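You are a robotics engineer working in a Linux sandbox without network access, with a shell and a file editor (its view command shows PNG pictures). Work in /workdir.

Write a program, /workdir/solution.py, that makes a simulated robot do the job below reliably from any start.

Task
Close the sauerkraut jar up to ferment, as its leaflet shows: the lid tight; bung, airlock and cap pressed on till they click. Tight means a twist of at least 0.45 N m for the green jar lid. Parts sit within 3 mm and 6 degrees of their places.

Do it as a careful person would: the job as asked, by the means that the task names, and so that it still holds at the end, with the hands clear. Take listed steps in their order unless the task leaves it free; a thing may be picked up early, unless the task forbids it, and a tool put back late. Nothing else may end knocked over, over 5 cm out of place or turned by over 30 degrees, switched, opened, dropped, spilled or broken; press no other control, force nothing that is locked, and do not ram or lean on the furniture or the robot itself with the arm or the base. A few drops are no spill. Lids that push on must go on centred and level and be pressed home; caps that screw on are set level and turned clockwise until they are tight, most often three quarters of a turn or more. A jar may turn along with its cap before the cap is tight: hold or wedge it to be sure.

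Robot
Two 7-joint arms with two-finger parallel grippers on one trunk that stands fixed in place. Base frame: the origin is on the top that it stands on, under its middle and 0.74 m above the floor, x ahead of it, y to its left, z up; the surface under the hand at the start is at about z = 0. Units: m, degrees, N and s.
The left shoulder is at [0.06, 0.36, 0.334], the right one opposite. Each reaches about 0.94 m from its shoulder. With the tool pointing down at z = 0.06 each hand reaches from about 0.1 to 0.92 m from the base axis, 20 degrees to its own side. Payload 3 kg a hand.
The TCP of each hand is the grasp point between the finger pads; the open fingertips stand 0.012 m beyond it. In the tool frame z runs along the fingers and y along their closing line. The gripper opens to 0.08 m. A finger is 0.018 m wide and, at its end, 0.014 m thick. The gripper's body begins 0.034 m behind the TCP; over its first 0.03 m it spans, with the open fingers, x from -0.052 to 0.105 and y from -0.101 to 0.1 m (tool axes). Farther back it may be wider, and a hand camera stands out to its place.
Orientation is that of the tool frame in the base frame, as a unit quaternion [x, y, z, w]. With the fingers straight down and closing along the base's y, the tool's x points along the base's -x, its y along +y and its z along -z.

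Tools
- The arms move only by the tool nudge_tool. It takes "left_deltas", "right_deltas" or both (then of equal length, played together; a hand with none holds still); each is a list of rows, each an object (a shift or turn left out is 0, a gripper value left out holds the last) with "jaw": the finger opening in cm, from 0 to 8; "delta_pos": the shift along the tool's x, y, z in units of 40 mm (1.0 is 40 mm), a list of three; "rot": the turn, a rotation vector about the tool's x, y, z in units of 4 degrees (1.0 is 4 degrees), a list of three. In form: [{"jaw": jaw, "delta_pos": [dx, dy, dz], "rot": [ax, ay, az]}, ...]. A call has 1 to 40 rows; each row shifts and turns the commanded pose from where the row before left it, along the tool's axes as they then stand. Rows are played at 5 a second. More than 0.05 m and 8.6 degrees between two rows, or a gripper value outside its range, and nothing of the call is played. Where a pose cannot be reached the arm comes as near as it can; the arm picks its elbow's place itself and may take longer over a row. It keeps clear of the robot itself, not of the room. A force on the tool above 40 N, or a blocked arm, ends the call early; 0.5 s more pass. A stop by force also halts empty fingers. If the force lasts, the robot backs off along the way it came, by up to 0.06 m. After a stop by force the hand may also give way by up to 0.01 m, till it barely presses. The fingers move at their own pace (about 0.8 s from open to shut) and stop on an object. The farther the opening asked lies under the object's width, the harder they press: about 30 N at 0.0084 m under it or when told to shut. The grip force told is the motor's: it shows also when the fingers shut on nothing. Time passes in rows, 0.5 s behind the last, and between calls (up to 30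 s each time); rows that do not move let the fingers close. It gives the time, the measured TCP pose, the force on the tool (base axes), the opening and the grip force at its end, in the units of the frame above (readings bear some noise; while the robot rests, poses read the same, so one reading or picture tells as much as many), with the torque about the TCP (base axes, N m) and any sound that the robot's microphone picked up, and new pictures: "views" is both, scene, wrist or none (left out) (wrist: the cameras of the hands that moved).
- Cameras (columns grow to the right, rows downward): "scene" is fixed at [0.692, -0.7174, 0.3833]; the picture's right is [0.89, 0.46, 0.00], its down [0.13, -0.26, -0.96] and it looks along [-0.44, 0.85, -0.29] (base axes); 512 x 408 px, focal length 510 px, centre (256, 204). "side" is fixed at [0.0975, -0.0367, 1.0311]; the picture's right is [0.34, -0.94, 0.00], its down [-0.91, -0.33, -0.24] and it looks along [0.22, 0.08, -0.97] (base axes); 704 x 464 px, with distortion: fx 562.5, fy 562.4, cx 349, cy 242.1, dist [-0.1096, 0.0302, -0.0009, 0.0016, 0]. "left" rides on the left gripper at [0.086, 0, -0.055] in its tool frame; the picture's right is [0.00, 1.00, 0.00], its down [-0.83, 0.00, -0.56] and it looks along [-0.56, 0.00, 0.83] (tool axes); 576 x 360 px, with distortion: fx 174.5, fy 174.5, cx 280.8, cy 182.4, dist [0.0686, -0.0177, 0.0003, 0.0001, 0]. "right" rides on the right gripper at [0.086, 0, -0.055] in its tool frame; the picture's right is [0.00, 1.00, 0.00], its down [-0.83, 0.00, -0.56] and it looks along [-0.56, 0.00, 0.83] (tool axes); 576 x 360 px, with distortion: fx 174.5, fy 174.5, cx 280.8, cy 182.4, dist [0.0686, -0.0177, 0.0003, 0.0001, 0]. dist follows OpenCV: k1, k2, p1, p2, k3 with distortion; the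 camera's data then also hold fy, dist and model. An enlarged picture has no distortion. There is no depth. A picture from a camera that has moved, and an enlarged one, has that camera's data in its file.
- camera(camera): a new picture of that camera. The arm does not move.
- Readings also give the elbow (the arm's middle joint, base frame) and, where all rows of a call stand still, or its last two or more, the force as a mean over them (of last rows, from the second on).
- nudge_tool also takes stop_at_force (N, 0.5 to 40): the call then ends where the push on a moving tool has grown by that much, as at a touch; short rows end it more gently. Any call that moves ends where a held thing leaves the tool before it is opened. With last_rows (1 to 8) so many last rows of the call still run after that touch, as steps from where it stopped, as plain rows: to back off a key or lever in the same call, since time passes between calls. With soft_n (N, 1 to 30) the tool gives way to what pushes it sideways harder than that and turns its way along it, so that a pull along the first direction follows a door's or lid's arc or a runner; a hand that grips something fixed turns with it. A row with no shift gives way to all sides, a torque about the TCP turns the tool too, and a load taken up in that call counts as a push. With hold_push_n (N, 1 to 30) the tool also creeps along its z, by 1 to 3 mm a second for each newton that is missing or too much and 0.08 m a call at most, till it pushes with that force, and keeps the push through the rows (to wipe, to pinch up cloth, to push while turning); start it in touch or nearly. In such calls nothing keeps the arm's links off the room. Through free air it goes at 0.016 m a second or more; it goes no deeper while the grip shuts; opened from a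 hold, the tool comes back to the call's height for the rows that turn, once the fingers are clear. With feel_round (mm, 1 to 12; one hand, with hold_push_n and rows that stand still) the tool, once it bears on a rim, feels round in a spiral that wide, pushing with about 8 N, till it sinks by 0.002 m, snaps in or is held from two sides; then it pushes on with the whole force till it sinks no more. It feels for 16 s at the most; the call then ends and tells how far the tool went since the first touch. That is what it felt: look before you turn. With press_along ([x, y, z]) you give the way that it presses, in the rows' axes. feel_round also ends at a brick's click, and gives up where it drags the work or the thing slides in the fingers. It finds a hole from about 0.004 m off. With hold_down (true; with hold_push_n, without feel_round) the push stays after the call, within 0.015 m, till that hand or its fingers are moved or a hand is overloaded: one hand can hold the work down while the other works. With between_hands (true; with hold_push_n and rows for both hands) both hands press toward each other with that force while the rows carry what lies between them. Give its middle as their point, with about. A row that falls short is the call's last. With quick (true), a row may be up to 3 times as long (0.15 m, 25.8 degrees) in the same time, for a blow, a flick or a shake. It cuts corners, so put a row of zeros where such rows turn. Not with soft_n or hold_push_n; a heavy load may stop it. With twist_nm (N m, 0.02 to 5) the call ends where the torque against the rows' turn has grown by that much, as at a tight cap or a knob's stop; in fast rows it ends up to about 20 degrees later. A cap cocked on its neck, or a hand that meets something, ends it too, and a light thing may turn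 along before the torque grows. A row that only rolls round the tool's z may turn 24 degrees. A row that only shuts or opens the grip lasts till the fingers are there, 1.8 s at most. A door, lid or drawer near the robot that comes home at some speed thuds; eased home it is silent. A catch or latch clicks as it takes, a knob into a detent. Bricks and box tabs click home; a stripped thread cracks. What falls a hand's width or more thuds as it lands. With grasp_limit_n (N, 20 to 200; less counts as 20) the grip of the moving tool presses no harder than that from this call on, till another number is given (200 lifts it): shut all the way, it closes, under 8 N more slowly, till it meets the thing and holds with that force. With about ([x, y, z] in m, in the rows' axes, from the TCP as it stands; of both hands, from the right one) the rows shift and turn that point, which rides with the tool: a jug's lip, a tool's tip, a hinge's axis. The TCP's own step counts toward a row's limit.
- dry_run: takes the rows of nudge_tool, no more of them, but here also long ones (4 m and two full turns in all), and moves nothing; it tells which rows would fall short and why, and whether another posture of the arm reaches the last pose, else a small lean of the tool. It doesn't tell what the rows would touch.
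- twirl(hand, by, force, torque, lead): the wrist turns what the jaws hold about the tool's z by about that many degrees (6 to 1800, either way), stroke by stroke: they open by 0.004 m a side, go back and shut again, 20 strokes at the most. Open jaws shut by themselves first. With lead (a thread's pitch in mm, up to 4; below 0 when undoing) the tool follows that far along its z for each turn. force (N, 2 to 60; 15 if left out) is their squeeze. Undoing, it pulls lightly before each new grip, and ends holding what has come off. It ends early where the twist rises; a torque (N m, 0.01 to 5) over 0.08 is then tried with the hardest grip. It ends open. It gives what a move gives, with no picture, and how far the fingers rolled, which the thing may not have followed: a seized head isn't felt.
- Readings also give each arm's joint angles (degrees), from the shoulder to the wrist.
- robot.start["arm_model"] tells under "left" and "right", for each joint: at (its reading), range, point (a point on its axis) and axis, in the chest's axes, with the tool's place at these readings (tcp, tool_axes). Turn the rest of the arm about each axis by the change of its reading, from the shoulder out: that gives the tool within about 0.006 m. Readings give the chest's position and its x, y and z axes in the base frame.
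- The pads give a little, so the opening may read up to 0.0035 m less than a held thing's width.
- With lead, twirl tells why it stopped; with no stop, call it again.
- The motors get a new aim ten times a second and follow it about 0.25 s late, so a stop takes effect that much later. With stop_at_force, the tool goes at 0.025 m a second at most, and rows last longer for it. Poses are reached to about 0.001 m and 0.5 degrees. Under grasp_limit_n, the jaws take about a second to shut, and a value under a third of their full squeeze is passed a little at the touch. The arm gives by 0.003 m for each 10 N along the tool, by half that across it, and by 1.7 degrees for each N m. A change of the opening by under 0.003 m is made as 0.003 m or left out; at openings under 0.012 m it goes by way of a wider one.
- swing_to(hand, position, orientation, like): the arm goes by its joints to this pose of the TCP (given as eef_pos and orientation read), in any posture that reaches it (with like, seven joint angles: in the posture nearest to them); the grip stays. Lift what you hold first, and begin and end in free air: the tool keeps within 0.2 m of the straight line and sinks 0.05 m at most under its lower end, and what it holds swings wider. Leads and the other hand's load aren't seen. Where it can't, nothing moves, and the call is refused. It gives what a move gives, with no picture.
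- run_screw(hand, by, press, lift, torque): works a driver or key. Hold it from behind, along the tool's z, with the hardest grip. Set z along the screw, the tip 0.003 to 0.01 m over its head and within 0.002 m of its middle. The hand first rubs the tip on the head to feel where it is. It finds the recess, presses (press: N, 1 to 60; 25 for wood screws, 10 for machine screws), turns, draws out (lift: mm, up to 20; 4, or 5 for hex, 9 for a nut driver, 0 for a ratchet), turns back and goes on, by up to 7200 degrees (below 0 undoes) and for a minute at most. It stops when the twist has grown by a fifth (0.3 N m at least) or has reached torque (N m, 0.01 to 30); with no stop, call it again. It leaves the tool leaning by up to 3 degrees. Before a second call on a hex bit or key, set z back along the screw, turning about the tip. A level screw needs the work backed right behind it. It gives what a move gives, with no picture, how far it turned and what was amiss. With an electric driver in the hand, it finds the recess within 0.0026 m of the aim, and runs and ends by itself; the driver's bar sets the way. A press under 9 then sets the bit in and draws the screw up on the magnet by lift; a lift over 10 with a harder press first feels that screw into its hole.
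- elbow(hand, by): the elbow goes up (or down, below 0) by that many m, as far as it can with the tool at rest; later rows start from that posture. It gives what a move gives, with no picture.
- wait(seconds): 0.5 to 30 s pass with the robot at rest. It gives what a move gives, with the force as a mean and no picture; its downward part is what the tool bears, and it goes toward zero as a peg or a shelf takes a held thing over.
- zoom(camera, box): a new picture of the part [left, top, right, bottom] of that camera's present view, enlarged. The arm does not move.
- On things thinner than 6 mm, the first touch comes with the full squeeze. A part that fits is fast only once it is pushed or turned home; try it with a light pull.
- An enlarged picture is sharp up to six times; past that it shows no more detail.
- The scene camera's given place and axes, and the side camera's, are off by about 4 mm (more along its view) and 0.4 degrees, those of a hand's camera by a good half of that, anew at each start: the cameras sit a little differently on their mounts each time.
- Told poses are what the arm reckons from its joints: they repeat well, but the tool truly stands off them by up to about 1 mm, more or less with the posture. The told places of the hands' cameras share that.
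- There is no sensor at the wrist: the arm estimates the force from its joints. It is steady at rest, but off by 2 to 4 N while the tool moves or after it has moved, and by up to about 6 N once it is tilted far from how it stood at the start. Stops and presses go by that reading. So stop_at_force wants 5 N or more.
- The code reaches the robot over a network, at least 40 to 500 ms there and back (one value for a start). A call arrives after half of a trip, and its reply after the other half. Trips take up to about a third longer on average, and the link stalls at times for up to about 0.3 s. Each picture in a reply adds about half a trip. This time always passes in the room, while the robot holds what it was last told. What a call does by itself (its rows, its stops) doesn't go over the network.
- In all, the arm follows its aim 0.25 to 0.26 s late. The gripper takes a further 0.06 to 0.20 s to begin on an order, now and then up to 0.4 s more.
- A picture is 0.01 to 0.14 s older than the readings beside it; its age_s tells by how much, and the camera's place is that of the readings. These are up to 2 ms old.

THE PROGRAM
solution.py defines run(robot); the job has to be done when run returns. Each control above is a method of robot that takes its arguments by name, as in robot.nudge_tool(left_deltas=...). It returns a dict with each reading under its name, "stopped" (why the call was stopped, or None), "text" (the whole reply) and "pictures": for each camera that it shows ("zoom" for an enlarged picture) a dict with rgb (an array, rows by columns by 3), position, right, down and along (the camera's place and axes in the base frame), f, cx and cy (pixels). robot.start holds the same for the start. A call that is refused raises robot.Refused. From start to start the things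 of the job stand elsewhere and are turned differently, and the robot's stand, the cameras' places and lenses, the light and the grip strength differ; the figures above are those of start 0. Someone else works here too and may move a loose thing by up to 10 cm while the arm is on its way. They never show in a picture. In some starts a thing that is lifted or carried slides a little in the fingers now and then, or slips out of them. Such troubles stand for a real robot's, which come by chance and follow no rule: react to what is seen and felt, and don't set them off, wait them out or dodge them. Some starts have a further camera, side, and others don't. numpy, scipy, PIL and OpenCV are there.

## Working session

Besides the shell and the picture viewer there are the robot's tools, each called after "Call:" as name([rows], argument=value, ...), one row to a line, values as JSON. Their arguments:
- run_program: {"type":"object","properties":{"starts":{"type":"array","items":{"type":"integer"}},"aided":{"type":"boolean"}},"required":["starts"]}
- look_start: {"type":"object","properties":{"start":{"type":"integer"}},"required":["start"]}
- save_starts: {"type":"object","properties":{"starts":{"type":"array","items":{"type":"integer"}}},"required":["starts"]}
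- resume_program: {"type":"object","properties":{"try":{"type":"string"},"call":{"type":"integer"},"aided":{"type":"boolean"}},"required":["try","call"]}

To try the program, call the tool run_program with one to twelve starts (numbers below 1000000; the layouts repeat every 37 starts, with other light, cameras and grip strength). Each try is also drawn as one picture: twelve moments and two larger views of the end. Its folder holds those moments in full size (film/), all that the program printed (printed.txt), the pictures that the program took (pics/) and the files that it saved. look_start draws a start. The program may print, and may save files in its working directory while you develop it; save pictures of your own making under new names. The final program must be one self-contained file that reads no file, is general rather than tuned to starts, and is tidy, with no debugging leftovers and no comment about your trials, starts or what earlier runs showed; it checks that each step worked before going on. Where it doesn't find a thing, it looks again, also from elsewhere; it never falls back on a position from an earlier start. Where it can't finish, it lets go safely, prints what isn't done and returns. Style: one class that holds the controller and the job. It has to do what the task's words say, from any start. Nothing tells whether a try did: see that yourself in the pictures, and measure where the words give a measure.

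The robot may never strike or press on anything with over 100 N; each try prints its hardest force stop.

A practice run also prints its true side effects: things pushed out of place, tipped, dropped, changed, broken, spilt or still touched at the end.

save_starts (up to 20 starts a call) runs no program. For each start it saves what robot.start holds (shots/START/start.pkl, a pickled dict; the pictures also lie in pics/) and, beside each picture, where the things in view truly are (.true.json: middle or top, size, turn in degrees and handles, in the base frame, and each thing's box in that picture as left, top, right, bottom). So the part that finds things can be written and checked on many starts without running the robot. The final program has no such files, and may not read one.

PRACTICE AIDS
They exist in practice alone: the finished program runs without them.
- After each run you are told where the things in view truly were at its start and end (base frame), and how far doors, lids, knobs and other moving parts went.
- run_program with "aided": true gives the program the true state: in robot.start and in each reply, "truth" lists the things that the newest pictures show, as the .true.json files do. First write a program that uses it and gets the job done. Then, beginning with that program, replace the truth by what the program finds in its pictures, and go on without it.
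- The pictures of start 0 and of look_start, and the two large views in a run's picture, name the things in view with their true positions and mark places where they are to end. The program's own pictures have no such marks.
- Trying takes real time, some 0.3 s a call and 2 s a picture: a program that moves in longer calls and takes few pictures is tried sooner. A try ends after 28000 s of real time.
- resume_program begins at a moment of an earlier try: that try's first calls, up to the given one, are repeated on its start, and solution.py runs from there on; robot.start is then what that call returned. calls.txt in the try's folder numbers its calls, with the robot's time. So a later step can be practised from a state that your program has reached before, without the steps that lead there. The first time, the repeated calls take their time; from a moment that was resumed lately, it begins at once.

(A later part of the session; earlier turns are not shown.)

```bash
cd /workdir; cat src/a_head.py src/b_arm.py src/c_shapes.py
```

```text
"""Closes a sauerkraut jar up to ferment, in the order that its leaflet shows.

The things are found with the hand cameras, by fitting their known shapes to the edges in the
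pictures. Grips and arm postures are chosen against a model of all that stands on the table.
Poses are 4 x 4 matrices in the base frame; a part's z axis points up when it is in its place.
Lengths are in metres, except in the tables of shapes (mm); angles are in degrees.
"""
from types import SimpleNamespace

import cv2
import numpy as np
from scipy.sparse.csgraph import dijkstra
from scipy.spatial import ConvexHull
from scipy.spatial.distance import cdist
from scipy.spatial.transform import Rotation

X, Y, Z = np.eye(3)


def unit(vector):
    return vector / (np.linalg.norm(vector, axis=-1, keepdims=True) + 1e-12)


def shift(offset):
    """The pose, or stack of poses, that shifts by offset."""
    offset = np.asarray(offset, float)
    pose = np.tile(np.eye(4), offset.shape[:-1] + (1, 1))
    pose[..., :3, 3] = offset
    return pose


def turn(axis, degrees):
    """The pose, or stack of poses, that turns about axis."""
    vector = np.radians(np.asarray(degrees, float))[..., None] * axis
    pose = shift(np.zeros_like(vector))
    pose[..., :3, :3] = Rotation.from_rotvec(vector.reshape(-1, 3)).as_matrix().reshape(
        vector.shape + (3,))
    return pose


def turn_of(pose):
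    """A pose's rotation vector in degrees."""
    return Rotation.from_matrix(pose[..., :3, :3]).as_rotvec(degrees=True)


def angle_between(first, second):
    return np.degrees(np.arccos(np.clip((unit(first) * unit(second)).sum(-1), -1, 1)))


def swivel(first, second):
    """The smallest turn that takes one direction to another."""
    return turn(unit(np.cross(first, second) + 1e-9 * X), angle_between(first, second))


def carry(pose, points):
    """Points given in a pose's frame, in the frame that the pose is given in."""
    return points @ np.swapaxes(pose[..., :3, :3], -1, -2) + pose[..., None, :3, 3]


def local(pose, points):
    return (points - pose[:3, 3]) @ np.linalg.inv(pose[:3, :3]).T


def grid(*values):
    """All combinations of the values, as one flat array for each."""
    return [column.ravel() for column in np.meshgrid(*values, indexing='ij')]


def beads(start, end, count):
    """A row of spheres (x, y, z, radius) in mm."""
    return list(np.linspace(start, end, count))


# The arms.
HANDS = ('left', 'right')
OTHER = {'left': 'right', 'right': 'left'}
SHOULDER = {'left': np.array([0.06, 0.36, 0.334]), 'right': np.array([0.06, -0.36, 0.334])}
JOINT_SIGN = {'left': np.array([-1, 1, -1, -1, -1, -1, -1]),
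              'right': np.array([1, 1, 1, -1, 1, -1, 1])}
JOINT_ZERO = np.array([0, 0, 0, 0, 0, 180, 0])
JOINT_LOW = np.array([-164, -99, -164, 6, -164, -33, -209])
JOINT_HIGH = np.array([164, 99, 164, 174, 164, 179, 119])
ROLL_RANGE = np.array([JOINT_LOW[6] + 12, JOINT_HIGH[6] - 12])
EASY_POSTURE = np.array([25, 0, 0, 130, 0, 55, -45])
EASY_RANGE = np.array([120, 90, 90, 150, 110, 110, 250])
PARKED = np.array([-65, -20, 0, 135, 0, 65, -45])
UPPER_ARM, FOREARM, ELBOW_OFFSET, WRIST_OFFSET, TOOL_LENGTH = 0.316, 0.384, 0.0825, 0.088, 0.207
LINKS = [shift(X * across) @ turn(X, twist) @ shift(Z * along) for across, twist, along in (
    (0, 0, 0), (0, -90, 0), (0, 90, UPPER_ARM), (ELBOW_OFFSET, 90, 0),
    (-ELBOW_OFFSET, -90, FOREARM), (0, 90, 0), (WRIST_OFFSET, 90, 0))]
FLANGE = shift(Z * TOOL_LENGTH) @ turn(Z, 180)
POINTING_DOWN = turn(Y, 180)
CAMERA = shift([0.086, 0, -0.055]) @ turn(Y, -34.17) @ turn(Z, 90)

# The robot as spheres (x, y, z, radius). A finger is given from its pad's face.
FINGER = np.array(
    [(x, y, z, 2) for x in (-7, 0, 7) for y in (2, 12) for z in (10, 3, -4)]
    + [(0, 12, -14, 10), (0, 16, -26, 11)]) / 1000
PALM = np.array(
    beads((0, -84, -56, 25), (0, 84, -56, 25), 9) + beads((0, -74, -86, 35), (0, 74, -86, 35), 6)
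    + [(-39, 0, -54, 21), (-39, 0, -70, 21), (93, 0, -66, 25), (70, 0, -78, 15), (50, 0, -87, 15),
       (0, 0, -125, 50), (0, 0, -160, 52), (48, 48, -125, 26), (48, -48, -125, 26)]) / 1000
LIMBS = {link: np.array(spheres) / 1000 for link, spheres in {
    2: beads((0, 0, -190, 70), (0, 0, -70, 70), 3) + [(82, 45, 0, 70), (82, -45, 0, 70)],
    4: beads((0, 0, -300, 72), (0, 0, -210, 72), 2) + beads((0, 65, -150, 50), (0, 75, -70, 45), 2)
    + [(0, 55, 0, 70)],
    5: [(0, 0, 0, 65), (88, 30, 0, 62), (88, -10, 0, 60)]}.items()}
COLUMN = np.array(
    beads((0, 0, -190, 135), (0, 0, -70, 105), 3)
    + [(0, 0, 0, 135), (-10, 0, -290, 120), (-80, 0, -290, 120)]) / 1000
BULGES, BULGE_RADIUS = np.outer([0.075, -0.075], Z), 0.125
MAST = np.array(
    beads((10, 0, 100, 45), (-150, 0, 860, 45), 16) + beads((-70, 0, 90, 60), (70, 0, 90, 60), 3)
    + [(0, 0, 30, 60)]) / 1000
# Corners of a finger's dark pad, and the boxes of a finger and the palm that hide a camera's view.
PAD = [(9, 9.4, 9.1), (9, 8.8, -5.7), (-9, 8.2, -5.5), (9, 2, 9.1), (9, 2, -5.7), (-9, 2, -5.5)]
BLINDS = [((-10, 10), (-1.5, 15), (-6, 13)), ((-11.5, 11.5), (7, 28), (-22, -5)),
          ((-11.5, 11.5), (11, 28), (-40, -20)), ((-24, 24), (-50, 100), (-45, -33))]


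def arm_frames(hand, joints):
    """The frames of the seven joints and of the tool, for each row of joint angles."""
    frame, frames = shift(SHOULDER[hand]), []
    for link, angle in zip(LINKS, (np.atleast_2d(joints) * JOINT_SIGN[hand] + JOINT_ZERO).T):
        frame = frame @ link @ turn(Z, angle)
        frames.append(frame)
    return np.stack(frames + [frame @ FLANGE], 1)


def arm_postures(hand, tools, last_joint):
    """The four postures that reach each tool pose with the last joint as given; else nan."""
    def dot(first, second):
        return (first * second).sum(-1, keepdims=True)

    q7 = np.radians(last_joint * JOINT_SIGN[hand][6])[..., None]
    x7, y7, z7 = -tools[..., :3, 0], -tools[..., :3, 1], tools[..., :3, 2]
    x6 = np.cos(q7) * x7 - np.sin(q7) * y7
    span = SHOULDER[hand] - tools[..., :3, 3] + TOOL_LENGTH * z7 + WRIST_OFFSET * x6
    upper, fore = np.hypot(UPPER_ARM, ELBOW_OFFSET), np.hypot(FOREARM, ELBOW_OFFSET)
    postures = []
    with np.errstate(invalid='ignore', divide='ignore'):
        q4 = (np.arccos((upper ** 2 + fore ** 2 - dot(span, span)) / (2 * upper * fore)) - np.pi
              - np.arctan2(ELBOW_OFFSET, UPPER_ARM) - np.arctan2(ELBOW_OFFSET, FOREARM))
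        across = ELBOW_OFFSET * (1 - np.cos(q4)) - UPPER_ARM * np.sin(q4)
        along = ELBOW_OFFSET * np.sin(q4) - UPPER_ARM * np.cos(q4) - FOREARM
        a, b = dot(span, x6), -dot(span, z7)
        for wrist in (1, -1):
            q6 = np.arctan2(a, b) + wrist * np.arccos(along / np.hypot(a, b))
            q6 = (q6 + 0.5) % (2 * np.pi) - 0.5
            z5, x5 = np.sin(q6) * x6 - np.cos(q6) * z7, np.cos(q6) * x6 + np.sin(q6) * z7
            x4 = (span - along * z5) / across
            z4 = np.cross(x4, z5)
            q5 = np.arctan2(-dot(x5, z4), dot(x5, x4))
            x3, z3 = np.cos(q4) * x4 - np.sin(q4) * z5, np.sin(q4) * x4 + np.cos(q4) * z5
            for side in (1, -1):
                q1 = np.arctan2(side * z3[..., 1:2], side * z3[..., :1])
                q2 = side * np.arccos(np.clip(z3[..., 2:], -1, 1))
                q3 = np.arctan2(-side * z4[..., 2:], -side * x3[..., 2:])
                postures.append(np.concatenate(np.broadcast_arrays(q1, q2, q3, q4, q5, q6, q7), -1))
    return (np.degrees(np.stack(postures, -2)) - JOINT_ZERO) * JOINT_SIGN[hand]


def follow(hand, joints, tools):
    """The postures that reach the tool poses from these with the least motion, and the misses."""
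    for _ in range(5):
        frames = arm_frames(hand, joints)
        axes = frames[:, :7, :3, 2] * JOINT_SIGN[hand][:, None]
        effects = np.dstack([np.cross(axes, frames[:, 7:, :3, 3] - frames[:, :7, :3, 3]), axes / 5])
        miss = np.c_[tools[:, :3, 3] - frames[:, 7, :3, 3],
                     np.radians(turn_of(tools @ np.linalg.inv(frames[:, 7]))) / 5]
        gram = np.swapaxes(effects, 1, 2) @ effects + 1e-4 * np.eye(6)
        joints = joints + np.degrees(effects @ np.linalg.solve(gram, miss[..., None]))[..., 0]
    return joints, np.linalg.norm(miss, axis=1)


def strain(joints):
    """What speaks against a posture: joints near their ends, or far from their easy angles."""
    spare = np.minimum(joints - JOINT_LOW, JOINT_HIGH - joints)
    costs = (4 / np.maximum(spare, 1) + ((joints - EASY_POSTURE) / EASY_RANGE) ** 2).sum(-1)
    return np.where(spare.min(-1) > 3, costs, np.inf)


def way_out(tools):
    """The way nearest to straight up in which open fingers slide off what lies between them."""
    across = tools[..., :3, 1]
    return unit(Z - across * across[..., 2:] * (np.abs(across[..., 2:]) < 0.8))


def hand_spheres(opening):
    finger = FINGER + [0, opening / 2, 0, 0]
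    return np.vstack([finger, finger * [1, -1, 1, 1], PALM])


def arm_spheres(frames):
    """Middles and radii of the spheres that make up an arm, from the upper arm to the palm."""
    links = {**LIMBS, 7: PALM}
    middles = [carry(frames[:, link], spheres[:, :3]) for link, spheres in links.items()]
    return np.concatenate(middles, 1), np.vstack(list(links.values()))[:, 3]


# The things. A colour is told against the table's wood, as logarithms of the brightness and of
# red and blue over green.
CELL, RIM = 0.00025, 0.012
WOOD, DARK_WOOD = (0, 0, 0), (-0.43, 0.04, 0.15)
PAPER, GLARE = (0.32, -0.17, 0.31), (0.8, -0.2, 0.38)
TONES = np.array([[1 / 3, 1 / 3, 1 / 3], [1, -1, 0], [0, -1, 1]])
BOARD = 0.009


def ring(radii, height, count=16):
    """Points on level circles, the circles along the last but one axis."""
    radii, height = np.broadcast_arrays(np.atleast_1d(radii), height)
    return carry(turn(Z, np.arange(count) * 360 / count), np.c_[radii, 0 * radii, height])


def turned(colour, profile, coloured=None, bulk=0.5):
    """A solid of revolution from its (radius, height) profile, and that of its coloured part.

    bulk tells at what share of its height it seems to have its middle."""
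    profile, coloured = np.array(profile) / 1000, np.array(coloured or profile) / 1000
    (bore, _), (radius, height) = profile.min(0), profile.max(0)
    mask = np.zeros((int((height + 2 * RIM) / CELL), int((radius + RIM) / CELL)), np.uint8)
    cv2.fillPoly(mask, [np.int32((profile + [0, RIM]) / CELL * 16)], 1, shift=4)
    outside, inside = (cv2.distanceTransform(part, cv2.DIST_L2, 5) for part in (1 - mask, mask))
    hull = ConvexHull(np.vstack([profile, profile * [-1, 1]]) - [0, height * bulk])
    rests = [(np.degrees(np.arctan2(abs(across), -along)), -offset)
             for (across, along, offset), ends in zip(hull.equations, hull.points[hull.simplices])
             if across > -1e-6 and np.linalg.norm(ends[0] - ends[1]) > 0.009]
    rests.sort(key=lambda rest: (1 < rest[0] < 179, rest[0]))
    if radius > height:
        rests.append((np.degrees(np.arcsin(BOARD / radius)), height / 2))
    reach, level = np.hypot(radius, height / 2), height * 0.6
    return SimpleNamespace(
        colour=colour, profile=profile, coloured=coloured, radius=radius, height=height, reach=reach,
        middle=Z * height * bulk, table=(outside - inside) * CELL, rests=rests,
        spacing=max((radius - bore) / 5, 0.003), yaws=[0],
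        within=ring(bore + (radius - bore) * np.array([0.35, 0.7]), level).reshape(-1, 3),
        around=ring(reach + np.array([0.004, 0.01]), level).reshape(-1, 3))


def block(colour, face, planes, yaws):
    """A convex body: the corners of the face that shows, and its planes (normal, offset)."""
    face, planes = np.array(face) / 1000, np.array(planes, float)
    middle = face.mean(0)
    outline = np.linspace(face, np.roll(face, 1, 0), 6, endpoint=False).reshape(-1, 3) - middle
    return SimpleNamespace(
        colour=colour, face=face, reach=np.linalg.norm(face[0] - middle), middle=middle, table=None,
        normals=unit(planes[:, :3]), offsets=planes[:, 3] / 1000, spacing=0.012, yaws=yaws,
        within=middle + 0.86 * outline, around=middle + 1.14 * outline)


def board(half):
    return block(DARK_WOOD, [(half, half, 9), (-half, half, 9), (-half, -half, 9), (half, -half, 9)],
                 [(*normal, half) for normal in (X, -X, Y, -Y)] + [(*Z, 9)], np.arange(0, 90, 6))


def distance(shape, points):
    """How far points, given in a shape's frame, lie outside it."""
    if shape.table is None:
        return (points @ shape.normals.T - shape.offsets).max(-1)
    rows, columns = (points[..., 2] + RIM) / CELL, np.hypot(points[..., 0], points[..., 1]) / CELL
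    row = np.clip(rows, 0, shape.table.shape[0] - 1)
    column = np.minimum(columns, shape.table.shape[1] - 1)
    near = shape.table[(row + 0.5).astype(int), (column + 0.5).astype(int)]
    return near + np.hypot(rows - row, columns - column) * CELL


SHAPES = {
    'leaflet': block(PAPER, [(-96.5, -210, 3), (-96.5, 210, 3), (55, 210, 265), (55, -210, 265)],
                     [(-262, 0, 151.5, 85), (*X, 97), (*Y, 210), (*-Y, 210), (*Z, 265)],
                     np.arange(-60, 61, 5)),
    'jar': turned((0.05, -0.18, -0.03), [
        (0, 0), (54, 0), (54, 89.4), (46, 98.6), (46, 118), (42, 118), (42, 98.6), (49.6, 89.4),
        (49.6, 79.5), (0, 79.5)], [(0, 56), (49.6, 56), (49.6, 79.5), (0, 79.5)]),
    'lid': turned((-0.3, -0.52, 0.08), [
        (47.5, 0), (50.4, 0), (50.4, 21.9), (23.6, 21.9), (23.6, 37), (8.8, 37), (8.8, 18), (47.5, 18)]),
    'seal': turned((-0.1, 0.43, -0.19), [
        (37.4, 0), (41.6, 0), (41.6, 7), (45.9, 7), (45.9, 12), (37.4, 12)]),
    'guard': turned((0.52, -0.21, 0.33), [(0, 0), (39, 0), (39, 4), (6, 4), (6, 31), (3.5, 35), (0, 35)]),
    'weight': turned((0, -0.37, 0.5), [(6.9, 0), (34, 0), (34, 11), (13, 11), (13, 28), (6.9, 28)]),
    'cap': turned((-0.43, 0.7, 0.23), [(18.5, 0), (21, 0), (21, 13), (0, 13), (0, 10), (18.5, 10)]),
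    'bell': turned((-0.1, -0.04, -0.72), [(8, 0), (10.5, 0), (10.5, 35), (0, 35), (0, 33), (8, 33)]),
    'bung': turned((-0.98, -0.15, 0.32), [
        (4.9, 0), (7.2, 0), (8.6, 2.7), (8.6, 13), (12.9, 13), (12.9, 25), (6, 25), (4.9, 23)]),
    'body': turned((0.22, -0.25, 0.4), [
        (0, 0), (3, 0), (4.3, 3), (4.3, 20), (11, 20), (18, 24.8), (18, 75), (15.5, 75), (15.5, 26),
        (0, 26)], bulk=0.65),
    'large board': board(125),
    'small board': board(80),
    'stand': turned(WOOD, [(4.8, 0), (20, 0), (20, 24), (4.8, 24)]),
}


def underside(name, pose):
    """The height of a round thing's lowest point."""
    return carry(pose, ring(*SHAPES[name].profile.T))[..., 2].min()


def step(host, seat, loose, holds, squeeze, press_jaws=None):
    """How a part goes on, in mm.

    seat: the height of its foot over its host's foot when it is home.
    loose: how much higher it stands when the hand has set it on.
    holds: where it can be pinched, as (way off the axis, width, lowest level, highest level).
    press_jaws: for a push fit, the opening with which both fingertips stand on its top."""
    return SimpleNamespace(host=host, seat=seat / 1000, loose=loose / 1000,
                           holds=np.array(holds) / 1000, squeeze=squeeze / 1000,
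                           press_jaws=press_jaws and press_jaws / 1000)


STEPS = {
    'guard': step('jar', 80, 0, [(0, 12, 6, 33)], 10),
    'weight': step('guard', 4, 0, [(0, 26, 12, 28), (0, 68, 0, 11)], 12),
    'seal': step('jar', 111, 5, [(41.6, 8.5, 4, 12), (-41.6, 8.5, 4, 12)], 10, 72),
    'lid': step('jar', 105, 7.5, [(0, 47.2, 22, 37)], 12),
    'bung': step('lid', 24, 10, [(0, 25.8, 13, 25), (0, 17.2, 2, 13)], 8, 4),
    'body': step('bung', 5, 8.5, [(0, 36, 26, 75)], 4, 20),
    'bell': step('body', 30, 19, [(0, 21, 0, 35)], 4),
    'cap': step('body', 66, 1.5, [(0, 42, 0, 13)], 4, 12),
}
SPINS = turn(Z, np.arange(0, 360, 15))
BLIND, DROP = 0.35, 0.015
KNOB, PITCH, THREAD, TIGHT = 0.0325, 0.005, 540, 0.45
LOOKOUTS = [('right', 0.38, -0.15), ('left', 0.34, 0.28), ('right', 0.3, 0.05), ('right', 0.3, -0.42),
            ('left', 0.3, 0.52), ('right', 0.55, -0.38), ('left', 0.55, 0.45), ('left', 0.45, 0),
            ('left', 0.14, 0.22), ('right', 0.14, -0.22)]


def grips_on(name, off_axis, width, low, high):
    """Tool poses, in a part's frame, at which the pads cover enough of a hold; and their costs."""
    shape = SHAPES[name]
    level, side, tilt = grid(np.arange(low - 0.008, high + 0.008, max((high - low) / 14, 0.001)),
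                             np.arange(-2, 3) * 0.003, np.arange(-165, 181, 15))
    grips = shift(np.c_[side, off_axis + 0 * side, level]) @ POINTING_DOWN @ turn(Y, tilt)
    line = carry(np.linalg.inv(grips), np.linspace([0, off_axis, low], [0, off_axis, high], 100))
    covered = (np.abs(line[..., ::2] - [0, 0.0035]) < 0.0085).all(-1).mean(1) * (high - low)
    spheres = hand_spheres(width + 0.002)
    free = (distance(shape, carry(shift(Z * -0.001) @ grips, spheres[:, :3])) > spheres[:, 3]).all(1)
    good = free & (covered > 0.007)
    costs = (0.006 / (np.maximum(covered, 0.007) - 0.004) + 80 * np.abs(side)
             + 4 * (tilt % 90 > 0) + 1.5 * (tilt > 20))
    return grips[good], tilt[good], costs[good]
```

```bash
cd /workdir; cat src/d_see.py src/e_move.py
```

```text
# Pictures.
def project(view, points):
    """Pixels and depths of points."""
    points = local(view.eye, points)
    depth = np.maximum(points[..., 2], 0.005)
    return points[..., :2] / depth[..., None] * view.focal + view.centre, depth


def rays(view, pixels):
    flat = (pixels - view.centre) / view.focal
    return np.insert(flat, 2, 1, -1) @ view.eye[:3, :3].T


def sample(image, pixels):
    """An image's values at a table of pixels; zero outside it."""
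    return cv2.remap(image, np.float32(pixels), None, cv2.INTER_LINEAR)


def likeness(view, wood, colour):
    """For each pixel, from -1 to 1: whether it has this colour rather than a background's."""
    def tones_of(rgb):
        logs = np.log((np.minimum(rgb, 255) + 10) / (wood + 10))
        return np.float32(logs @ TONES.T)

    def odds(typical):
        spread = 0.03 + 0.16 * np.abs(typical)
        spread = np.float32([0.2, *np.maximum(spread[1:], 0.7 * spread[1:].max())])
        usual = np.vstack([np.add(typical, np.outer([-0.3, 0, 0.3, 0.55], X)),
                           np.average([typical, GLARE], 0, (3, 1))])
        shown = tones_of((wood + 10) * np.exp(usual @ np.linalg.inv(TONES).T) - 10)
        return sum((1 + (((tones - tone) / spread) ** 2).sum(-1) / 6) ** -4 for tone in shown) / 2

    tones = tones_of(shrink(view.rgb))
    backgrounds = {WOOD: 1, DARK_WOOD: 1, PAPER: shrink(view.paper)}
    rivals = sum(share * odds(rival) for rival, share in backgrounds.items() if rival != colour)
    like = 2 / (1 + (rivals + 0.04) / odds(colour)) - 1
    return cv2.resize(np.float32(like), view.free.shape[::-1]) * view.free


def shrink(image):
    return cv2.resize(image, None, fx=0.5, fy=0.5, interpolation=cv2.INTER_AREA)


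def silhouette(view, shape, pose):
    """The pixels that a thing's colour covers."""
    if shape.table is None:
        patches = [project(view, carry(pose, shape.face))[0]]
    else:
        mesh = project(view, carry(pose, ring(*shape.coloured.T, 20)))[0]
        patches = np.stack([np.roll(mesh, corner, (0, 1))
                            for corner in ((0, 0), (0, 1), (1, 1), (1, 0))], 2).reshape(-1, 4, 2)
    mask = np.zeros(view.free.shape, np.uint8)
    for patch in np.int32(np.clip(patches, -9999, 9999)):
        cv2.fillConvexPoly(mask, patch, 1)
    return np.float32(mask)


def slide(view, clues, marks, middle, reach):
    """How far to shift a thing, on its level, so that its marks lie best on a picture's clues."""
    pixel, depth = project(view, middle)
    pad = int(min(reach * view.focal / depth, 160) / 2) + 1
    sums = cv2.matchTemplate(np.pad(clues, ((pad, pad), (pad, pad), (0, 0))), marks, cv2.TM_CCORR)
    ray = rays(view, pixel + 2 * (np.array(cv2.minMaxLoc(sums)[3]) - pad))
    eye = view.eye[:3, 3]
    return sums.max(), shift(eye + ray * (middle - eye)[2] / min(ray[2], -0.05) - middle)


def edge_field(rgb):
    """Strength and direction of the colour edges, as a vector at twice the normal's angle."""
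    smooth = cv2.GaussianBlur(rgb, (0, 0), 1.1)
    level = cv2.GaussianBlur(rgb.mean(-1), (0, 0), 6)[..., None] + 30
    gx, gy = (cv2.Sobel(smooth, -1, *order) / 8 / level for order in ((1, 0), (0, 1)))
    field = np.dstack([(gx * gx - gy * gy).sum(-1), 2 * (gx * gy).sum(-1)])
    return cv2.GaussianBlur(field, (0, 0), 0.8) / 0.015 ** 2


def edge_normals(view, points, tangents):
    """Pixels, depths and normals of edge points, and the normals at twice their angle."""
    pixels, depth = project(view, points)
    nx, ny = (unit(project(view, points + 1e-4 * tangents)[0] - pixels) @ [[0, 1], [-1, 0]]).T
    return pixels, depth, np.c_[nx, ny], np.c_[nx * nx - ny * ny, 2 * nx * ny]


def nearest_edges(view, points, tangents, reach):
    """For points on a model's edges: the picture's edge within reach pixels across each.

    Gives the way in space in which each point is seen to be off, by how much in metres and in
    pixels, and how clear that edge is."""
    pixels, depth, normals, doubled = edge_normals(view, points, tangents)
    steps = np.arange(-reach - 1, reach + 2)
    field = sample(view.field, pixels[:, None] + steps[:, None] * normals[:, None])
    strength = np.sqrt(np.maximum((field * doubled[:, None]).sum(-1), 0))
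    before, here, after = strength[:, :-2], strength[:, 1:-1], strength[:, 2:]
    clear = ((here >= before) & (here > after)) * here / (here + 1)
    best = np.arange(len(points)), (clear * np.exp(-(steps[1:-1] / reach) ** 2)).argmax(1)
    between = (after - before)[best] / np.maximum(2 * (2 * here - before - after)[best], 1e-6)
    offsets = steps[1:-1][best[1]] + np.clip(between, -0.5, 0.5)
    lean = -(normals * (pixels - view.centre)).sum(1) / view.focal
    ways = np.c_[normals, lean] @ view.eye[:3, :3].T
    return ways, offsets * depth / view.focal, offsets, clear[best]


def wire_edges(segments, count=20):
    """Points and tangents along straight edges."""
    points = np.linspace(segments[:, 0], segments[:, 1], count + 2, axis=1)[:, 1:-1]
    return points.reshape(-1, 3), np.repeat(unit(segments[:, 1] - segments[:, 0]), count, 0)


def round_edges(shape, eye):
    """Points and tangents on the rims and flanks of a solid that are seen from eye."""
    spacing = max(shape.radius, shape.height / 2) / 12
    points, tangents = [], []
    for (r, z), (next_r, next_z) in zip(shape.profile, np.roll(shape.profile, -1, 0)):
        around = np.linspace(0, 2 * np.pi, int(2 * np.pi * r / spacing), endpoint=False)
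        points.append(np.c_[r * np.cos(around), r * np.sin(around), z + 0 * around])
        tangents.append(np.c_[-np.sin(around), np.cos(around), 0 * around])
        if next_z > z:
            graze = (r + (next_r - r) / (next_z - z) * (eye[2] - z)) / (np.hypot(*eye[:2]) + 1e-9)
            for side in (1, -1) if abs(graze) < 1 else ():
                around = np.arctan2(eye[1], eye[0]) + side * np.arccos(graze)
                ends = np.outer([r, next_r], [np.cos(around), np.sin(around), 0])
                ends[:, 2] = z, next_z
                flank = wire_edges(ends[None], int(np.hypot(next_r - r, next_z - z) / spacing))
                points.append(flank[0])
                tangents.append(flank[1])
    points, tangents = np.vstack(points), np.vstack(tangents)
    steps = np.linspace(0.15, 1, 45) ** 2 * np.hypot(2 * shape.radius, shape.height)
    sights = points[:, None] + steps[:, None] * unit(eye - points)[:, None]
    seen = distance(shape, sights).min(1) > -1.2 * CELL
    return points[seen], tangents[seen]


def pad_edges(opening):
    """The edges of the dark finger pads that a hand's own camera sees."""
    corners = np.array(PAD) / 1000 + opening / 2 * Y
    one = corners[[[0, 1], [1, 2], [0, 3], [1, 4], [2, 5]]]
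    return wire_edges(np.vstack([one, one * [1, -1, 1]]), 12)


def fit_edges(view, edges, guess, middle, slack, reaches, axes=np.eye(3)):
    """Moves a model from its guessed pose till its edges lie on the picture's.

    edges(pose) gives the points and tangents that show. slack tells how far the model's middle
    may be off along the axes, and how far it may be turned about them. Gives the pose, and how
    well the picture bears out each point."""
    pose, frame = guess, np.kron(np.eye(2), axes.T)
    stiffness = frame.T @ np.diag(np.r_[slack[:3], np.radians(slack[3:])] ** -2.0) @ frame
    for reach in reaches:
        points, tangents = edges(pose)
        if len(points) < 12:
            return pose, np.zeros(1)
        for _ in range(3):
            pivot = carry(pose, middle[None])[0]
            strayed = np.r_[pivot - carry(guess, middle[None])[0],
                            np.radians(turn_of(pose @ np.linalg.inv(guess)))]
            ways, misses, offsets, clear = nearest_edges(view, points, tangents, reach)
            rows = np.c_[ways, np.cross(points - pivot, ways)]
            pixel = np.linalg.norm(pivot - view.eye[:3, 3]) / view.focal
            step = np.zeros(6)
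            for _ in range(3):
                left = (misses - rows @ step) / pixel / max(reach / 2.5, 0.8)
                weights = clear / (1 + left ** 2) ** 2 * 60 / len(points) / (pixel ** 2 + 1e-4 ** 2)
                step = np.linalg.solve(rows.T * weights @ rows + stiffness,
                                       rows.T * weights @ misses - stiffness @ strayed)
            move = (shift(pivot + step[:3]) @ turn(unit(step[3:]), np.degrees(np.linalg.norm(step[3:])))
                    @ shift(-pivot))
            pose, points, tangents = move @ pose, carry(move, points), tangents @ move[:3, :3].T
    offsets, clear = nearest_edges(view, points, tangents, 2)[2:]
    return pose, np.minimum(clear * 2, 1) * np.exp(-(offsets / 2) ** 2)


class Fermenter:
    """The controller and the job."""

    class Trouble(Exception):
        """A step did not work."""

    def __init__(self, robot):
        self.robot = robot
        self.reading = robot.start
        self.lens = dict(robot.start['pictures'])
        self.camera = {hand: CAMERA for hand in HANDS}
        self.wood = {}
        self.poses = {}
        self.stack = []
        self.load = None
        self.hand = None
        self.shunned = {hand: [] for hand in HANDS}
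        self.unseen_height = 0.27
        self.settled = True
        self.clicked = False
        self.thread_left = THREAD
        self.random = np.random.default_rng(0)

    # ----- Readings and plain moves -----

    def call(self, control, **arguments):
        self.reading = getattr(self.robot, control)(**arguments)
        self.settled = control == 'wait'
        self.clicked |= any(sound in self.reading['text'] for sound in ('snap', 'click'))
        if self.load and not self.holds(self.load.hand, self.load.width):
            self.lose_load()
        return self.reading

    def holds(self, hand, width):
        """Whether the fingers press on something of about this width."""
        return (-0.01 < self.opening(hand) - width < 0.003 and self.opening(hand) > 0.003
                and self.reading[f'{hand}_grip_force'] > 3)

    def lose_load(self):
        """Notes that the load has fallen: onto its seat if it hung over it, else onto the table."""
        name, pose = self.load.name, self.placed()[self.load.name]
        if self.off_seat(name)[0] < 0.01:
            self.poses[name] = self.seat(name, STEPS[name].loose)
            self.stack.append(name)
        else:
            self.poses[name] = shift(Z * (BOARD / 2 - underside(name, pose))) @ pose
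        self.load = None
        raise self.Trouble(f'the {name} has slipped out of the fingers')

    def tool(self, hand):
        pose = shift(self.reading[f'{hand}_eef_pos'])
        pose[:3, :3] = Rotation.from_quat(self.reading[f'{hand}_orientation']).as_matrix()
        return pose

    def joints(self, hand):
        return np.array(self.reading[f'{hand}_joint angles'])

    def opening(self, hand):
        return self.reading[f'{hand}_opening']

    def force(self, hand):
        return np.array(self.reading[f'{hand}_ft_force'])

    def twist(self, hand):
        return self.reading[f'{hand}_torque'][2]

    def play(self, hand, rows, **options):
        """Plays rows till their end or a stop; tells whether they were stopped."""
        for first in range(0, len(rows), 40):
            if self.call('nudge_tool', **{f'{hand}_deltas': rows[first:first + 40]},
                         **options)['stopped']:
                return True
        return False

    def rows_to(self, hand, target, step):
        way = np.linalg.inv(self.tool(hand)) @ target
        offset, rotation = way[:3, 3], turn_of(way)
        count = int(max(np.linalg.norm(offset) / step, np.linalg.norm(rotation) / 6)) + 1
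        turns = Rotation.from_rotvec(np.outer(np.arange(count), rotation / count), degrees=True)
        return [{'delta_pos': (part / count / 0.04).tolist(), 'rot': (rotation / count / 4).tolist()}
                for part in turns.inv().apply(offset)]

    def glide(self, hand, target, step=0.015, **options):
        """Moves the tool along a straight line; tells whether it was stopped."""
        return self.play(hand, self.rows_to(hand, target, step), **options)

    def set_jaws(self, hand, opening):
        for _ in range(2):
            if not self.play(hand, [{'jaw': float(np.clip(opening * 100, 0, 8))}]):
                return

    def lift(self, hand, height):
        self.glide(hand, shift(way_out(self.tool(hand)) * height) @ self.tool(hand))

    def lean_on(self, hand, newtons, roll=0):
        """One small step toward a push of so many newtons straight down; tells if it was stopped.

        The arm sags outward under the load, which would tip the jar. So the step leans toward
        the shoulder, and gives way to what pushes it sideways. A roll follows the lid's thread."""
        force, tool = self.force(hand), self.tool(hand)
        inward = unit((SHOULDER[hand] - tool[:3, 3]) * [1, 1, 0])
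        depth = np.clip((newtons - force[2]) * 0.00015, -0.003, 0.0025)
        step = depth * (0.2 * inward - Z) + force * [0.00006, 0.00006, 0] - PITCH * roll / 360 * Z
        row = {'delta_pos': (step @ tool[:3, :3] / 0.08).tolist(), 'rot': [0, 0, roll / 8]}
        return self.play(hand, [row, row])

    def bear_on(self, hand, newtons):
        """Pushes down in small steps till the push is that hard, or something clicks home."""
        for _ in range(20):
            if self.clicked or self.force(hand)[2] > newtons - 2 or self.lean_on(hand, newtons):
                return

    # ----- Room to move in -----

    def gap(self, points, skip=()):
        """How far points are from the table and the things on it."""
        gap = points[..., 2] - self.unseen_height
        low = points[..., 2] < 0.4
        nearest, points = gap[low], points[low]
        for name, pose in self.poses.items():
            if name not in skip:
                nearest = np.minimum(nearest, distance(SHAPES[name], local(pose, points)))
        gap[low] = nearest
        return gap

    def hand_room(self, tools, opening, skip=()):
        spheres = hand_spheres(opening)
        return (self.gap(carry(tools, spheres[:, :3]), skip) - spheres[:, 3]).min(-1)

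    def arm_room(self, hand, frames, other_joints=None, leeway=0):
        """How far an arm keeps from the things and from the robot itself.

        A swing has to keep well away from the arm's own column; straight moves have some leeway."""
        def between(middles, radii, spheres):
            gaps = cdist(middles.reshape(-1, 3), spheres[:, :3]) - spheres[:, 3]
            return (gaps.min(1).reshape(len(middles), -1) - radii).min(1)

        middles, radii = arm_spheres(frames)
        other = OTHER[hand]
        other_frames = arm_frames(other, self.joints(other) if other_joints is None else other_joints)
        other_middles, other_radii = arm_spheres(other_frames)
        fingers = hand_spheres(self.opening(other))[:-len(PALM)]
        others = np.vstack([MAST, COLUMN + [*SHOULDER[other], 0]]
                           + [np.c_[points, other_radii] for points in other_middles]
                           + [np.c_[carry(tool, fingers[:, :3]), fingers[:, 3]]
                              for tool in other_frames[:, 7]])
        limbs = slice(3, -len(PALM))
        shoulder = np.linalg.norm(carry(frames[:, 1], BULGES)[:, :, None] - middles[:, None, 7:], axis=-1)
        return np.min([
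            (self.gap(middles[:, limbs]) - radii[limbs]).min(1),
            between(middles, radii, others),
            between(middles[:, 3:], radii[3:], COLUMN + [*SHOULDER[hand], -leeway]),
            (shoulder - BULGE_RADIUS + leeway - radii[7:]).min((1, 2))], 0)

    def travel_room(self, hand, joints):
        frames = arm_frames(hand, joints)
        room = np.min([self.arm_room(hand, frames), frames[:, 7, 2, 3] - 0.06,
                       self.hand_room(frames[:, 7], self.opening(hand))], 0)
        if self.load and self.load.hand == hand:
            rings = ring(*SHAPES[self.load.name].profile.T)
            points = carry(frames[:, 7] @ self.load.pose, rings.reshape(-1, 3))
            room = np.minimum(room, self.gap(points).min(-1))
        return room

    def best_posture(self, hand, tracks, costs, other_joints=None):
        """The cheapest of the tracks of tool poses that the arm can follow, clear of everything.

        Gives its cost, its index and the posture at its first pose."""
        index = np.flatnonzero(np.isfinite(costs))
        last_joint = np.arange(JOINT_LOW[6] + 9, JOINT_HIGH[6] - 6, 6.0)
        first = arm_postures(hand, tracks[index, :1], last_joint).reshape(-1, 7)
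        index = np.repeat(index, 4 * len(last_joint))
        costs = costs[index] + np.nan_to_num(np.abs(first - self.joints(hand)).max(1)) / 150
        costs += sum(3 * (np.abs(first - joints).max(1) < 25) for joints in self.shunned[hand])
        ranks = costs + strain(first)
        order = np.argsort(ranks)[:np.isfinite(ranks).sum()]
        for begin in range(0, min(len(order), 1500), 150):
            tried = order[begin:begin + 150]
            joints, worst = first[tried], 0
            for tools, leeway in zip(np.swapaxes(tracks[index[tried]], 0, 1), (0, 0.03)):
                joints, miss = follow(hand, joints, tools)
                room = self.arm_room(hand, arm_frames(hand, joints), other_joints, leeway)
                here = (strain(joints) + (np.abs(joints - first[tried]).max(1) / 60) ** 2
                        + 0.008 / (np.abs(room) + 0.004))
                worst = np.maximum(worst, np.where((room > 0) & (miss < 0.001), here, np.inf))
            totals = costs[tried] + worst
            if np.isfinite(totals).any():
                best = tried[totals.argmin()]
                return totals.min(), index[best], first[best]
        raise self.Trouble(f'the {hand} arm has no posture for this')

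    def route(self, hand, goal):
        """Postures between which the arm can swing clear of everything, the goal last."""
        def spare(postures):
            margins = at_ends + 0.0002 * cdist(postures, [start, goal])
            return self.travel_room(hand, postures) - np.minimum(margins.min(1), 0.012)

        start = self.joints(hand)
        at_ends = self.travel_room(hand, np.array([start, goal])) - 0.003
        stops = np.linspace(start, goal, 5)
        tools = shift(np.outer([0.04, 0.1, 0.2], Z))[:, None] @ arm_frames(hand, stops)[:, 7]
        raised = arm_postures(hand, tools, stops[:, 6])
        raised = raised[np.abs(raised - stops[:, None]).max(-1) < 70]
        for spread in (8, 20, 40, 30) if at_ends[1] > -0.003 else ():
            loose = np.repeat(np.vstack([stops, raised]), 3, 0)
            nodes = np.vstack([raised, loose + self.random.normal(0, spread, loose.shape)])
            nodes = nodes[((nodes > JOINT_LOW + 4) & (nodes < JOINT_HIGH - 8)).all(1)]
            nodes = np.vstack([start, goal, nodes[spare(nodes) > 0.01]])
            lengths, free = cdist(nodes, nodes) + 30, set()
            for _ in range(150):
                before = dijkstra(lengths, indices=0, return_predecessors=True)[1]
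                if before[1] < 0:
                    break
                path = [1]
                while path[0]:
                    path.insert(0, before[path[0]])
                for leg in sorted(set(zip(path, path[1:])) - free):
                    ends = nodes[list(leg)]
                    steps = np.linspace(*ends, int(np.ptp(ends, axis=0).max() / 2) + 2)
                    if spare(steps).min() < 0:
                        lengths[leg] = lengths[leg[::-1]] = 0
                        break
                    free.add(leg)
                else:
                    return nodes[path[1:]]
        self.shunned[hand].append(goal)
        raise self.Trouble(f'the {hand} arm has no free way')

    def swing(self, hand, goal):
        """Goes to a posture by the joints, in shorter legs where a long one is refused.

        No leg takes the tool far, or the robot might choose a way of its own for it."""
        stops, stride = list(self.route(hand, goal)), 70
        for _ in range(60):
            way = stops[0] - self.joints(hand)
            path = arm_frames(hand, np.linspace(self.joints(hand), stops[0], 9))[:, 7, :3, 3]
            length = np.linalg.norm(np.diff(path, axis=0), axis=1).sum()
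            legs = int(max(np.abs(way).max() / stride, length / 0.45)) + 1
            joints = self.joints(hand) + way / legs
            tool = arm_frames(hand, joints)[0, 7]
            try:
                self.call('swing_to', hand=hand, position=tool[:3, 3].tolist(),
                          orientation=Rotation.from_matrix(tool[:3, :3]).as_quat().tolist(),
                          like=joints.tolist())
            except self.robot.Refused:
                stride = np.abs(way / legs).max() / 2.2
                if stride < 4:
                    break
                continue
            if self.reading['stopped']:
                raise self.Trouble(self.reading['stopped'])
            stops = stops[legs == 1:]
            if not stops:
                return
        self.shunned[hand].append(goal)
        raise self.Trouble(f'the {hand} arm does not swing there')

    def park(self, hand):
        if np.abs(self.joints(hand) - PARKED).max() > 10:
            self.swing(hand, PARKED)

    # ----- Pictures -----

    def eye(self, hand):
        return self.tool(hand) @ self.camera[hand]

    def picture(self, hand, middle, radius):
        """An enlarged picture of what lies within radius of a point."""
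        if not self.settled:
            self.call('wait', seconds=0.5)
        lens, eye = self.lens[hand], self.eye(hand)
        size = np.array(lens['rgb'].shape[1::-1])
        points = local(eye, middle) + radius * np.array([X, -X, Y, -Y, Z, -Z])
        rays = np.clip(points[:, :2] / np.maximum(points[:, 2:], 0.01), -1.5, 1.5)
        bend = np.polyval([*lens['dist'][1::-1], 1], np.minimum((rays ** 2).sum(1), 2))
        pixels = np.clip(lens['f'] * rays * bend[:, None] + [lens['cx'], lens['cy']], 0, size)
        half = size / 2 * np.clip((np.ptp(pixels, axis=0) / size).max(), 1 / 6, 1)
        centre = np.clip((pixels.min(0) + pixels.max(0)) / 2, half, size - half)
        box = [int(round(value)) for value in (*(centre - half), *(centre + half))]
        shot = self.robot.zoom(camera=hand, box=box)['pictures']['zoom']
        return self.view(hand, shot)

    def stand_back(self, hand, middle, span, heights, headings, slants=(5, 22, 38), skip=()):
        """Brings a camera to where it has a free view of a point from about this far."""
        heading, height, slant, far = grid(headings, heights, slants, (1, 1.3))
        sights = shift(middle) @ turn(Z, heading) @ turn(Y, height - 90) @ shift(np.outer(far * span, Z))
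        tools = sights @ POINTING_DOWN @ turn(Y, slant) @ shift(-CAMERA[:3, 3])
        line = middle + np.linspace(0.1, 0.8, 12)[:, None] * (sights[:, None, :3, 3] - middle)
        hidden = np.clip(1 - self.gap(line, skip).min(1) / 0.02, 0, 3)
        costs = np.where(self.hand_room(tools, self.opening(hand)) > 0.02, 2 * hidden + 3 * far, np.inf)
        self.park(OTHER[hand])
        self.swing(hand, self.best_posture(hand, tools[:, None], costs)[2])
```

```bash
cd /workdir; cat src/f_find.py
```

```text
    def view(self, hand, shot):
        rgb = np.float32(shot['rgb'])
        view = SimpleNamespace(hand=hand, eye=self.eye(hand), focal=shot['f'], rgb=rgb,
                               centre=np.array([shot['cx'], shot['cy']]), field=edge_field(rgb),
                               free=np.ones(rgb.shape[:2], np.float32))
        view.paper = np.zeros_like(view.free)
        if 'leaflet' in self.poses:
            view.paper = silhouette(view, SHAPES['leaflet'], self.poses['leaflet'])
        view.free[:3] = view.free[-3:] = view.free[:, :3] = view.free[:, -3:] = 0
        for box in BLINDS:
            corners = np.transpose(grid(*box)) / 1000 + self.opening(hand) / 2 * Y
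            for side in (1, -1):
                pixels = project(view, carry(self.tool(hand), corners * [1, side, 1]))[0]
                cv2.fillConvexPoly(view.free, cv2.convexHull(np.int32(pixels)), 0)
        return view

    def edges(self, view, name, pose):
        """The points and tangents of a thing's edges that would show at that pose."""
        shape, eye = SHAPES[name], view.eye[:3, 3]
        if shape.table is None:
            points, tangents = wire_edges(np.stack([shape.face, np.roll(shape.face, 1, 0)], 1), 40)
        else:
            points, tangents = round_edges(shape, local(pose, eye))
        points, tangents = carry(pose, points), tangents @ pose[:3, :3].T
        sights = points[:, None] + np.arange(0.004, 0.16, 0.004)[:, None] * unit(eye - points)[:, None]
        seen = sample(view.free, project(view, points)[0][None])[0] > 0.99
        for other, place in self.placed().items():
            if other != name and seen.any() and SHAPES[other].table is not None:
                seen[seen] = distance(SHAPES[other], local(place, sights[seen])).min(1) > -0.0005
        return points[seen], tangents[seen]

    def placed(self):
        """The poses of all things, the one in the hand included."""
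        if not self.load:
            return self.poses
        return {**self.poses, self.load.name: self.tool(self.load.hand) @ self.load.pose}

    # ----- Finding things -----

    def likely_places(self, view, name, middle, radius, level):
        """Upright poses around a point at which the picture shows a thing's colour and size."""
        shape = SHAPES[name]
        x, y, yaw = grid(*[np.arange(-radius, radius, shape.spacing)] * 2, shape.yaws)
        near = np.hypot(x, y) < radius
        poses = shift(np.c_[x + middle[0], y + middle[1], 0 * x + level][near]) @ turn(Z, yaw[near])
        like, scores = likeness(view, self.wood[view.hand], shape.colour), 0
        for points, sign in ((shape.within, 1), (shape.around, -1)):
            pixels = np.clip(project(view, carry(poses, points))[0], 0, np.array(like.shape[::-1]) - 1)
            values = np.where(view.free > 0, like, -0.6)[tuple(pixels.astype(int).T[::-1])]
            scores = scores + sign * values.mean(0) / 2
        middles = carry(poses, shape.middle[None])[:, 0]
        probes = middles * [1, 1, 0] + Z * (level + BOARD * (0.5 if 'board' in name else 1.2))
        for other, place in self.poses.items():
            if other != name and not {name, other} <= set(self.stack):
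                scores[distance(SHAPES[other], local(place, probes)) < -0.002] = -1
        for _ in range(4):
            best = scores.argmax()
            if scores[best] < 0.25:
                break
            yield poses[best]
            scores[np.linalg.norm(middles - middles[best], axis=1) < shape.reach] = -1

    def resting_poses(self, name, middle, level, spacing=15):
        """The ways in which a thing can lie on that level."""
        shape = SHAPES[name]
        return [shift([*middle[:2], level + height]) @ turn(Z, heading) @ turn(Y, tilt)
                @ shift(-shape.middle) for tilt, height in shape.rests
                for heading in np.arange(0, 360, spacing / max(np.sin(np.radians(tilt)), 0.01))]

    def best_matches(self, view, name, guesses, like, area):
        """The first few and the most telling of the guesses, each shifted to where it fits best."""
        shape, matches = SHAPES[name], []
        lines = view.field / (np.linalg.norm(view.field, axis=-1, keepdims=True) + 1)
        clues = shrink(np.dstack([like, lines * view.free[..., None]]))
        for guess in guesses:
            pixels, _, _, doubled = edge_normals(view, *self.edges(view, name, guess))
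            marks = np.dstack([silhouette(view, shape, guess) / area, np.zeros_like(lines)])
            marks[pixels[:, 1].astype(int), pixels[:, 0].astype(int), 1:] = doubled / 130
            score, move = slide(view, clues, shrink(marks), carry(guess, shape.middle[None])[0],
                                0.015 + shape.reach / 10)
            matches.append((score, move @ guess))
        ranked = sorted(matches[3:], key=lambda match: -match[0])
        return [pose for _, pose in matches[:3] + ranked[:6]]

    def best_fit(self, view, name, guesses, slack):
        """The pose that explains the picture best, with how well its edges and its colour show.

        slack is in mm and degrees, along the base's axes, or the tool's for a thing in the hand."""
        shape, slack = SHAPES[name], np.array(slack) / [1000, 1000, 1000, 1, 1, 1]
        like = likeness(view, self.wood[view.hand], shape.colour)
        held = bool(self.load) and self.load.name == name
        axes = self.tool(view.hand)[:3, :3] if held else np.eye(3)
        area = max(silhouette(view, shape, guesses[0]).sum(), 50)
        if not held:
            guesses = [guesses[0]] + self.best_matches(view, name, guesses, like, area)
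        widest, fits = int(np.clip(np.sqrt(area) / 12, 5, 14)), []
        for start in guesses:
            pose, support = fit_edges(view, lambda pose: self.edges(view, name, pose), start,
                                      shape.middle, slack, (widest, widest // 2 + 1, 3), axes)
            mask = silhouette(view, shape, pose) * view.free
            cover = (like * mask).sum()
            strayed = (30 * np.linalg.norm(np.diff(carry(np.array([pose, guesses[0]]), shape.middle[None]), axis=0))
                       + 0.015 * angle_between(pose[:3, 2], guesses[0][:3, 2]))
            fits.append((cover / area + (support - 0.4).sum() / 100 - held * strayed, support.mean(),
                         cover / max(mask.sum(), 50), pose))
        _, support, fill, pose = max(fits, key=lambda fit: fit[0])
        return pose, support, 1 if held else 0.6 if name in self.stack else fill

    def look_at(self, hand, name, guesses, slack):
        """A thing's pose from an enlarged picture of it; None if it is not near these guesses."""
        shape = SHAPES[name]
        view = self.picture(hand, carry(guesses[0], shape.middle[None])[0], shape.reach + 0.012)
        pose, support, fill = self.best_fit(view, name, guesses, slack)
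        return pose if support + fill / 5 > 0.72 else None

    def calibrate(self, hand):
        """Finds where the camera truly sits by its view of the fingers."""
        tool, (points, tangents) = self.tool(hand), pad_edges(self.opening(hand))
        view = self.picture(hand, tool[:3, 3], 0.058)
        pose, support = max(
            (fit_edges(view, lambda pose: (carry(pose, points), tangents @ pose[:3, :3].T), guess,
                       np.zeros(3), [0.02] * 3 + [0.01] * 3, (14, 7, 3))
             for guess in tool @ shift(np.transpose(grid(*[[-0.003, 0, 0.003]] * 3)))),
            key=lambda fit: fit[1].mean())
        if support.mean() < 0.65:
            raise self.Trouble(f'the {hand} camera does not show the fingers')
        self.camera[hand] = shift(-local(tool, pose[:3, 3])) @ self.camera[hand]

    def overview(self, hand, spot):
        """A wide picture from high over a spot."""
        self.stand_back(hand, spot, 0.5, (80,), (-20, 0, 20), (20,))
        if hand not in self.wood:
            self.calibrate(hand)
        view = self.picture(hand, spot + 0.06 * X, 0.36)
        if hand not in self.wood:
            table = np.transpose(grid(np.arange(0.14, 0.5, 0.01), np.arange(-0.5, 0.6, 0.01), [0]))
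            pixels = project(view, table)[0][None]
            self.wood[hand] = np.median(sample(view.rgb, pixels)[sample(view.free, pixels) > 0.99], 0)
        return view

    def search_areas(self, name, spot):
        """Where a thing may be in a wide picture of a spot: middles, radii and levels."""
        if name == 'stand':
            return [(pose[:3, 3], 0.075, BOARD) for other, pose in self.poses.items()
                    if other == 'small board']
        if name in self.stack:
            return [(spot, 0.3, self.poses[name][2, 3])]
        areas = [(spot, 0.42 if name == 'leaflet' else 0.3, 0)]
        if 'lid' in self.stack:
            areas.append((self.poses['lid'][:3, 3], 0.05, self.poses['lid'][2, 3] + 0.022))
        return areas

    def search(self, view, name, spot):
        """Tries the likely places of a thing in a wide picture; gives its pose or None."""
        loose = name in STEPS and name not in self.stack
        slack = (8, 8, 5, 10, 10, 10) if loose else (20, 20, 1, 0.2, 0.2, 5)
        for middle, radius, level in self.search_areas(name, spot):
            for place in self.likely_places(view, name, middle, radius, level):
                lying = loose and self.resting_poses(name, place[:3, 3], level + BOARD / 2)
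                pose = self.look_at(view.hand, name, lying or [place], slack)
                if pose is not None and not (loose and self.in_jar(name, pose)):
                    return pose
        return None

    def in_jar(self, name, pose):
        """Whether a pose lies inside the jar, whose glass can look like a clear part."""
        middle = carry(pose, SHAPES[name].middle[None])
        return 'jar' in self.poses and distance(SHAPES['jar'], local(self.poses['jar'], middle))[0] < 0

    def survey(self):
        """Looks from one lookout after another till every thing is found."""
        for hand, *spot in LOOKOUTS:
            spot = np.array([*spot, 0])
            try:
                view = self.overview(hand, spot)
            except self.Trouble:
                continue
            for name in SHAPES:
                if name not in self.poses:
                    pose = self.search(view, name, spot)
                    if pose is not None:
                        self.poses[name] = pose
            if len(self.poses) == len(SHAPES) and len(self.wood) == 2:
                break
        missing = [name for name in ('leaflet', 'jar', *STEPS) if name not in self.poses]
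        if missing:
            raise self.Trouble('not found: ' + ', '.join(missing))
        self.stack, self.unseen_height = ['jar'], 0

    def find_again(self, name):
        """Looks for a thing that is not where it was, first from over its last place."""
        last = self.poses[name][:3, 3] * [1, 1, 0]
        spots = sorted((np.array([*spot, 0]) for _, *spot in LOOKOUTS),
                       key=lambda spot: np.linalg.norm(spot - last))
        for spot in [last] + spots:
            hand = self.load.hand if self.load else self.nearest_hands(spot)[0]
            try:
                pose = self.search(self.overview(hand, spot), name, spot)
            except self.Trouble:
                continue
            if pose is not None:
                return self.note(name, pose)
        raise self.Trouble(f'the {name} is nowhere to be seen')

    def note(self, name, pose):
        """Takes a thing's new pose; the jar and all that is on it shift together."""
        if name in self.stack:
            middle = SHAPES[name].middle[None]
            move = shift((carry(pose, middle) - carry(self.poses[name], middle))[0])
            self.poses.update({other: move @ self.poses[other] for other in self.stack})
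        self.poses[name] = pose

    def nearest_hands(self, point):
        return sorted(HANDS, key=lambda hand: np.linalg.norm(point - SHOULDER[hand]))

    def inspect(self, name):
        """Takes a close, slanting look at a loose part, along its axis if it lies."""
        shape = SHAPES[name]
        for _ in range(3):
            pose = self.poses[name]
            middle = carry(pose, shape.middle[None])[0]
            headings = np.arange(0, 360, 20)
            if abs(pose[2, 2]) < 0.7:
                headings = np.degrees(np.arctan2(pose[1, 2], pose[0, 2])) + np.add.outer(
                    [0, 180], [-40, -20, 0, 20, 40]).ravel()
            hand = self.nearest_hands(middle)[0]
            self.stand_back(hand, middle, 0.17 + shape.radius, (50, 62), headings, skip=(name,))
            guesses = [pose] + self.resting_poses(name, middle, underside(name, pose))
            pose = self.look_at(hand, name, guesses, (6, 6, 6, 12, 12, 12))
            if pose is not None:
                return self.note(name, pose)
            self.shunned[hand].append(self.joints(hand))
            self.find_again(name)
        raise self.Trouble(f'the {name} cannot be made out')
```

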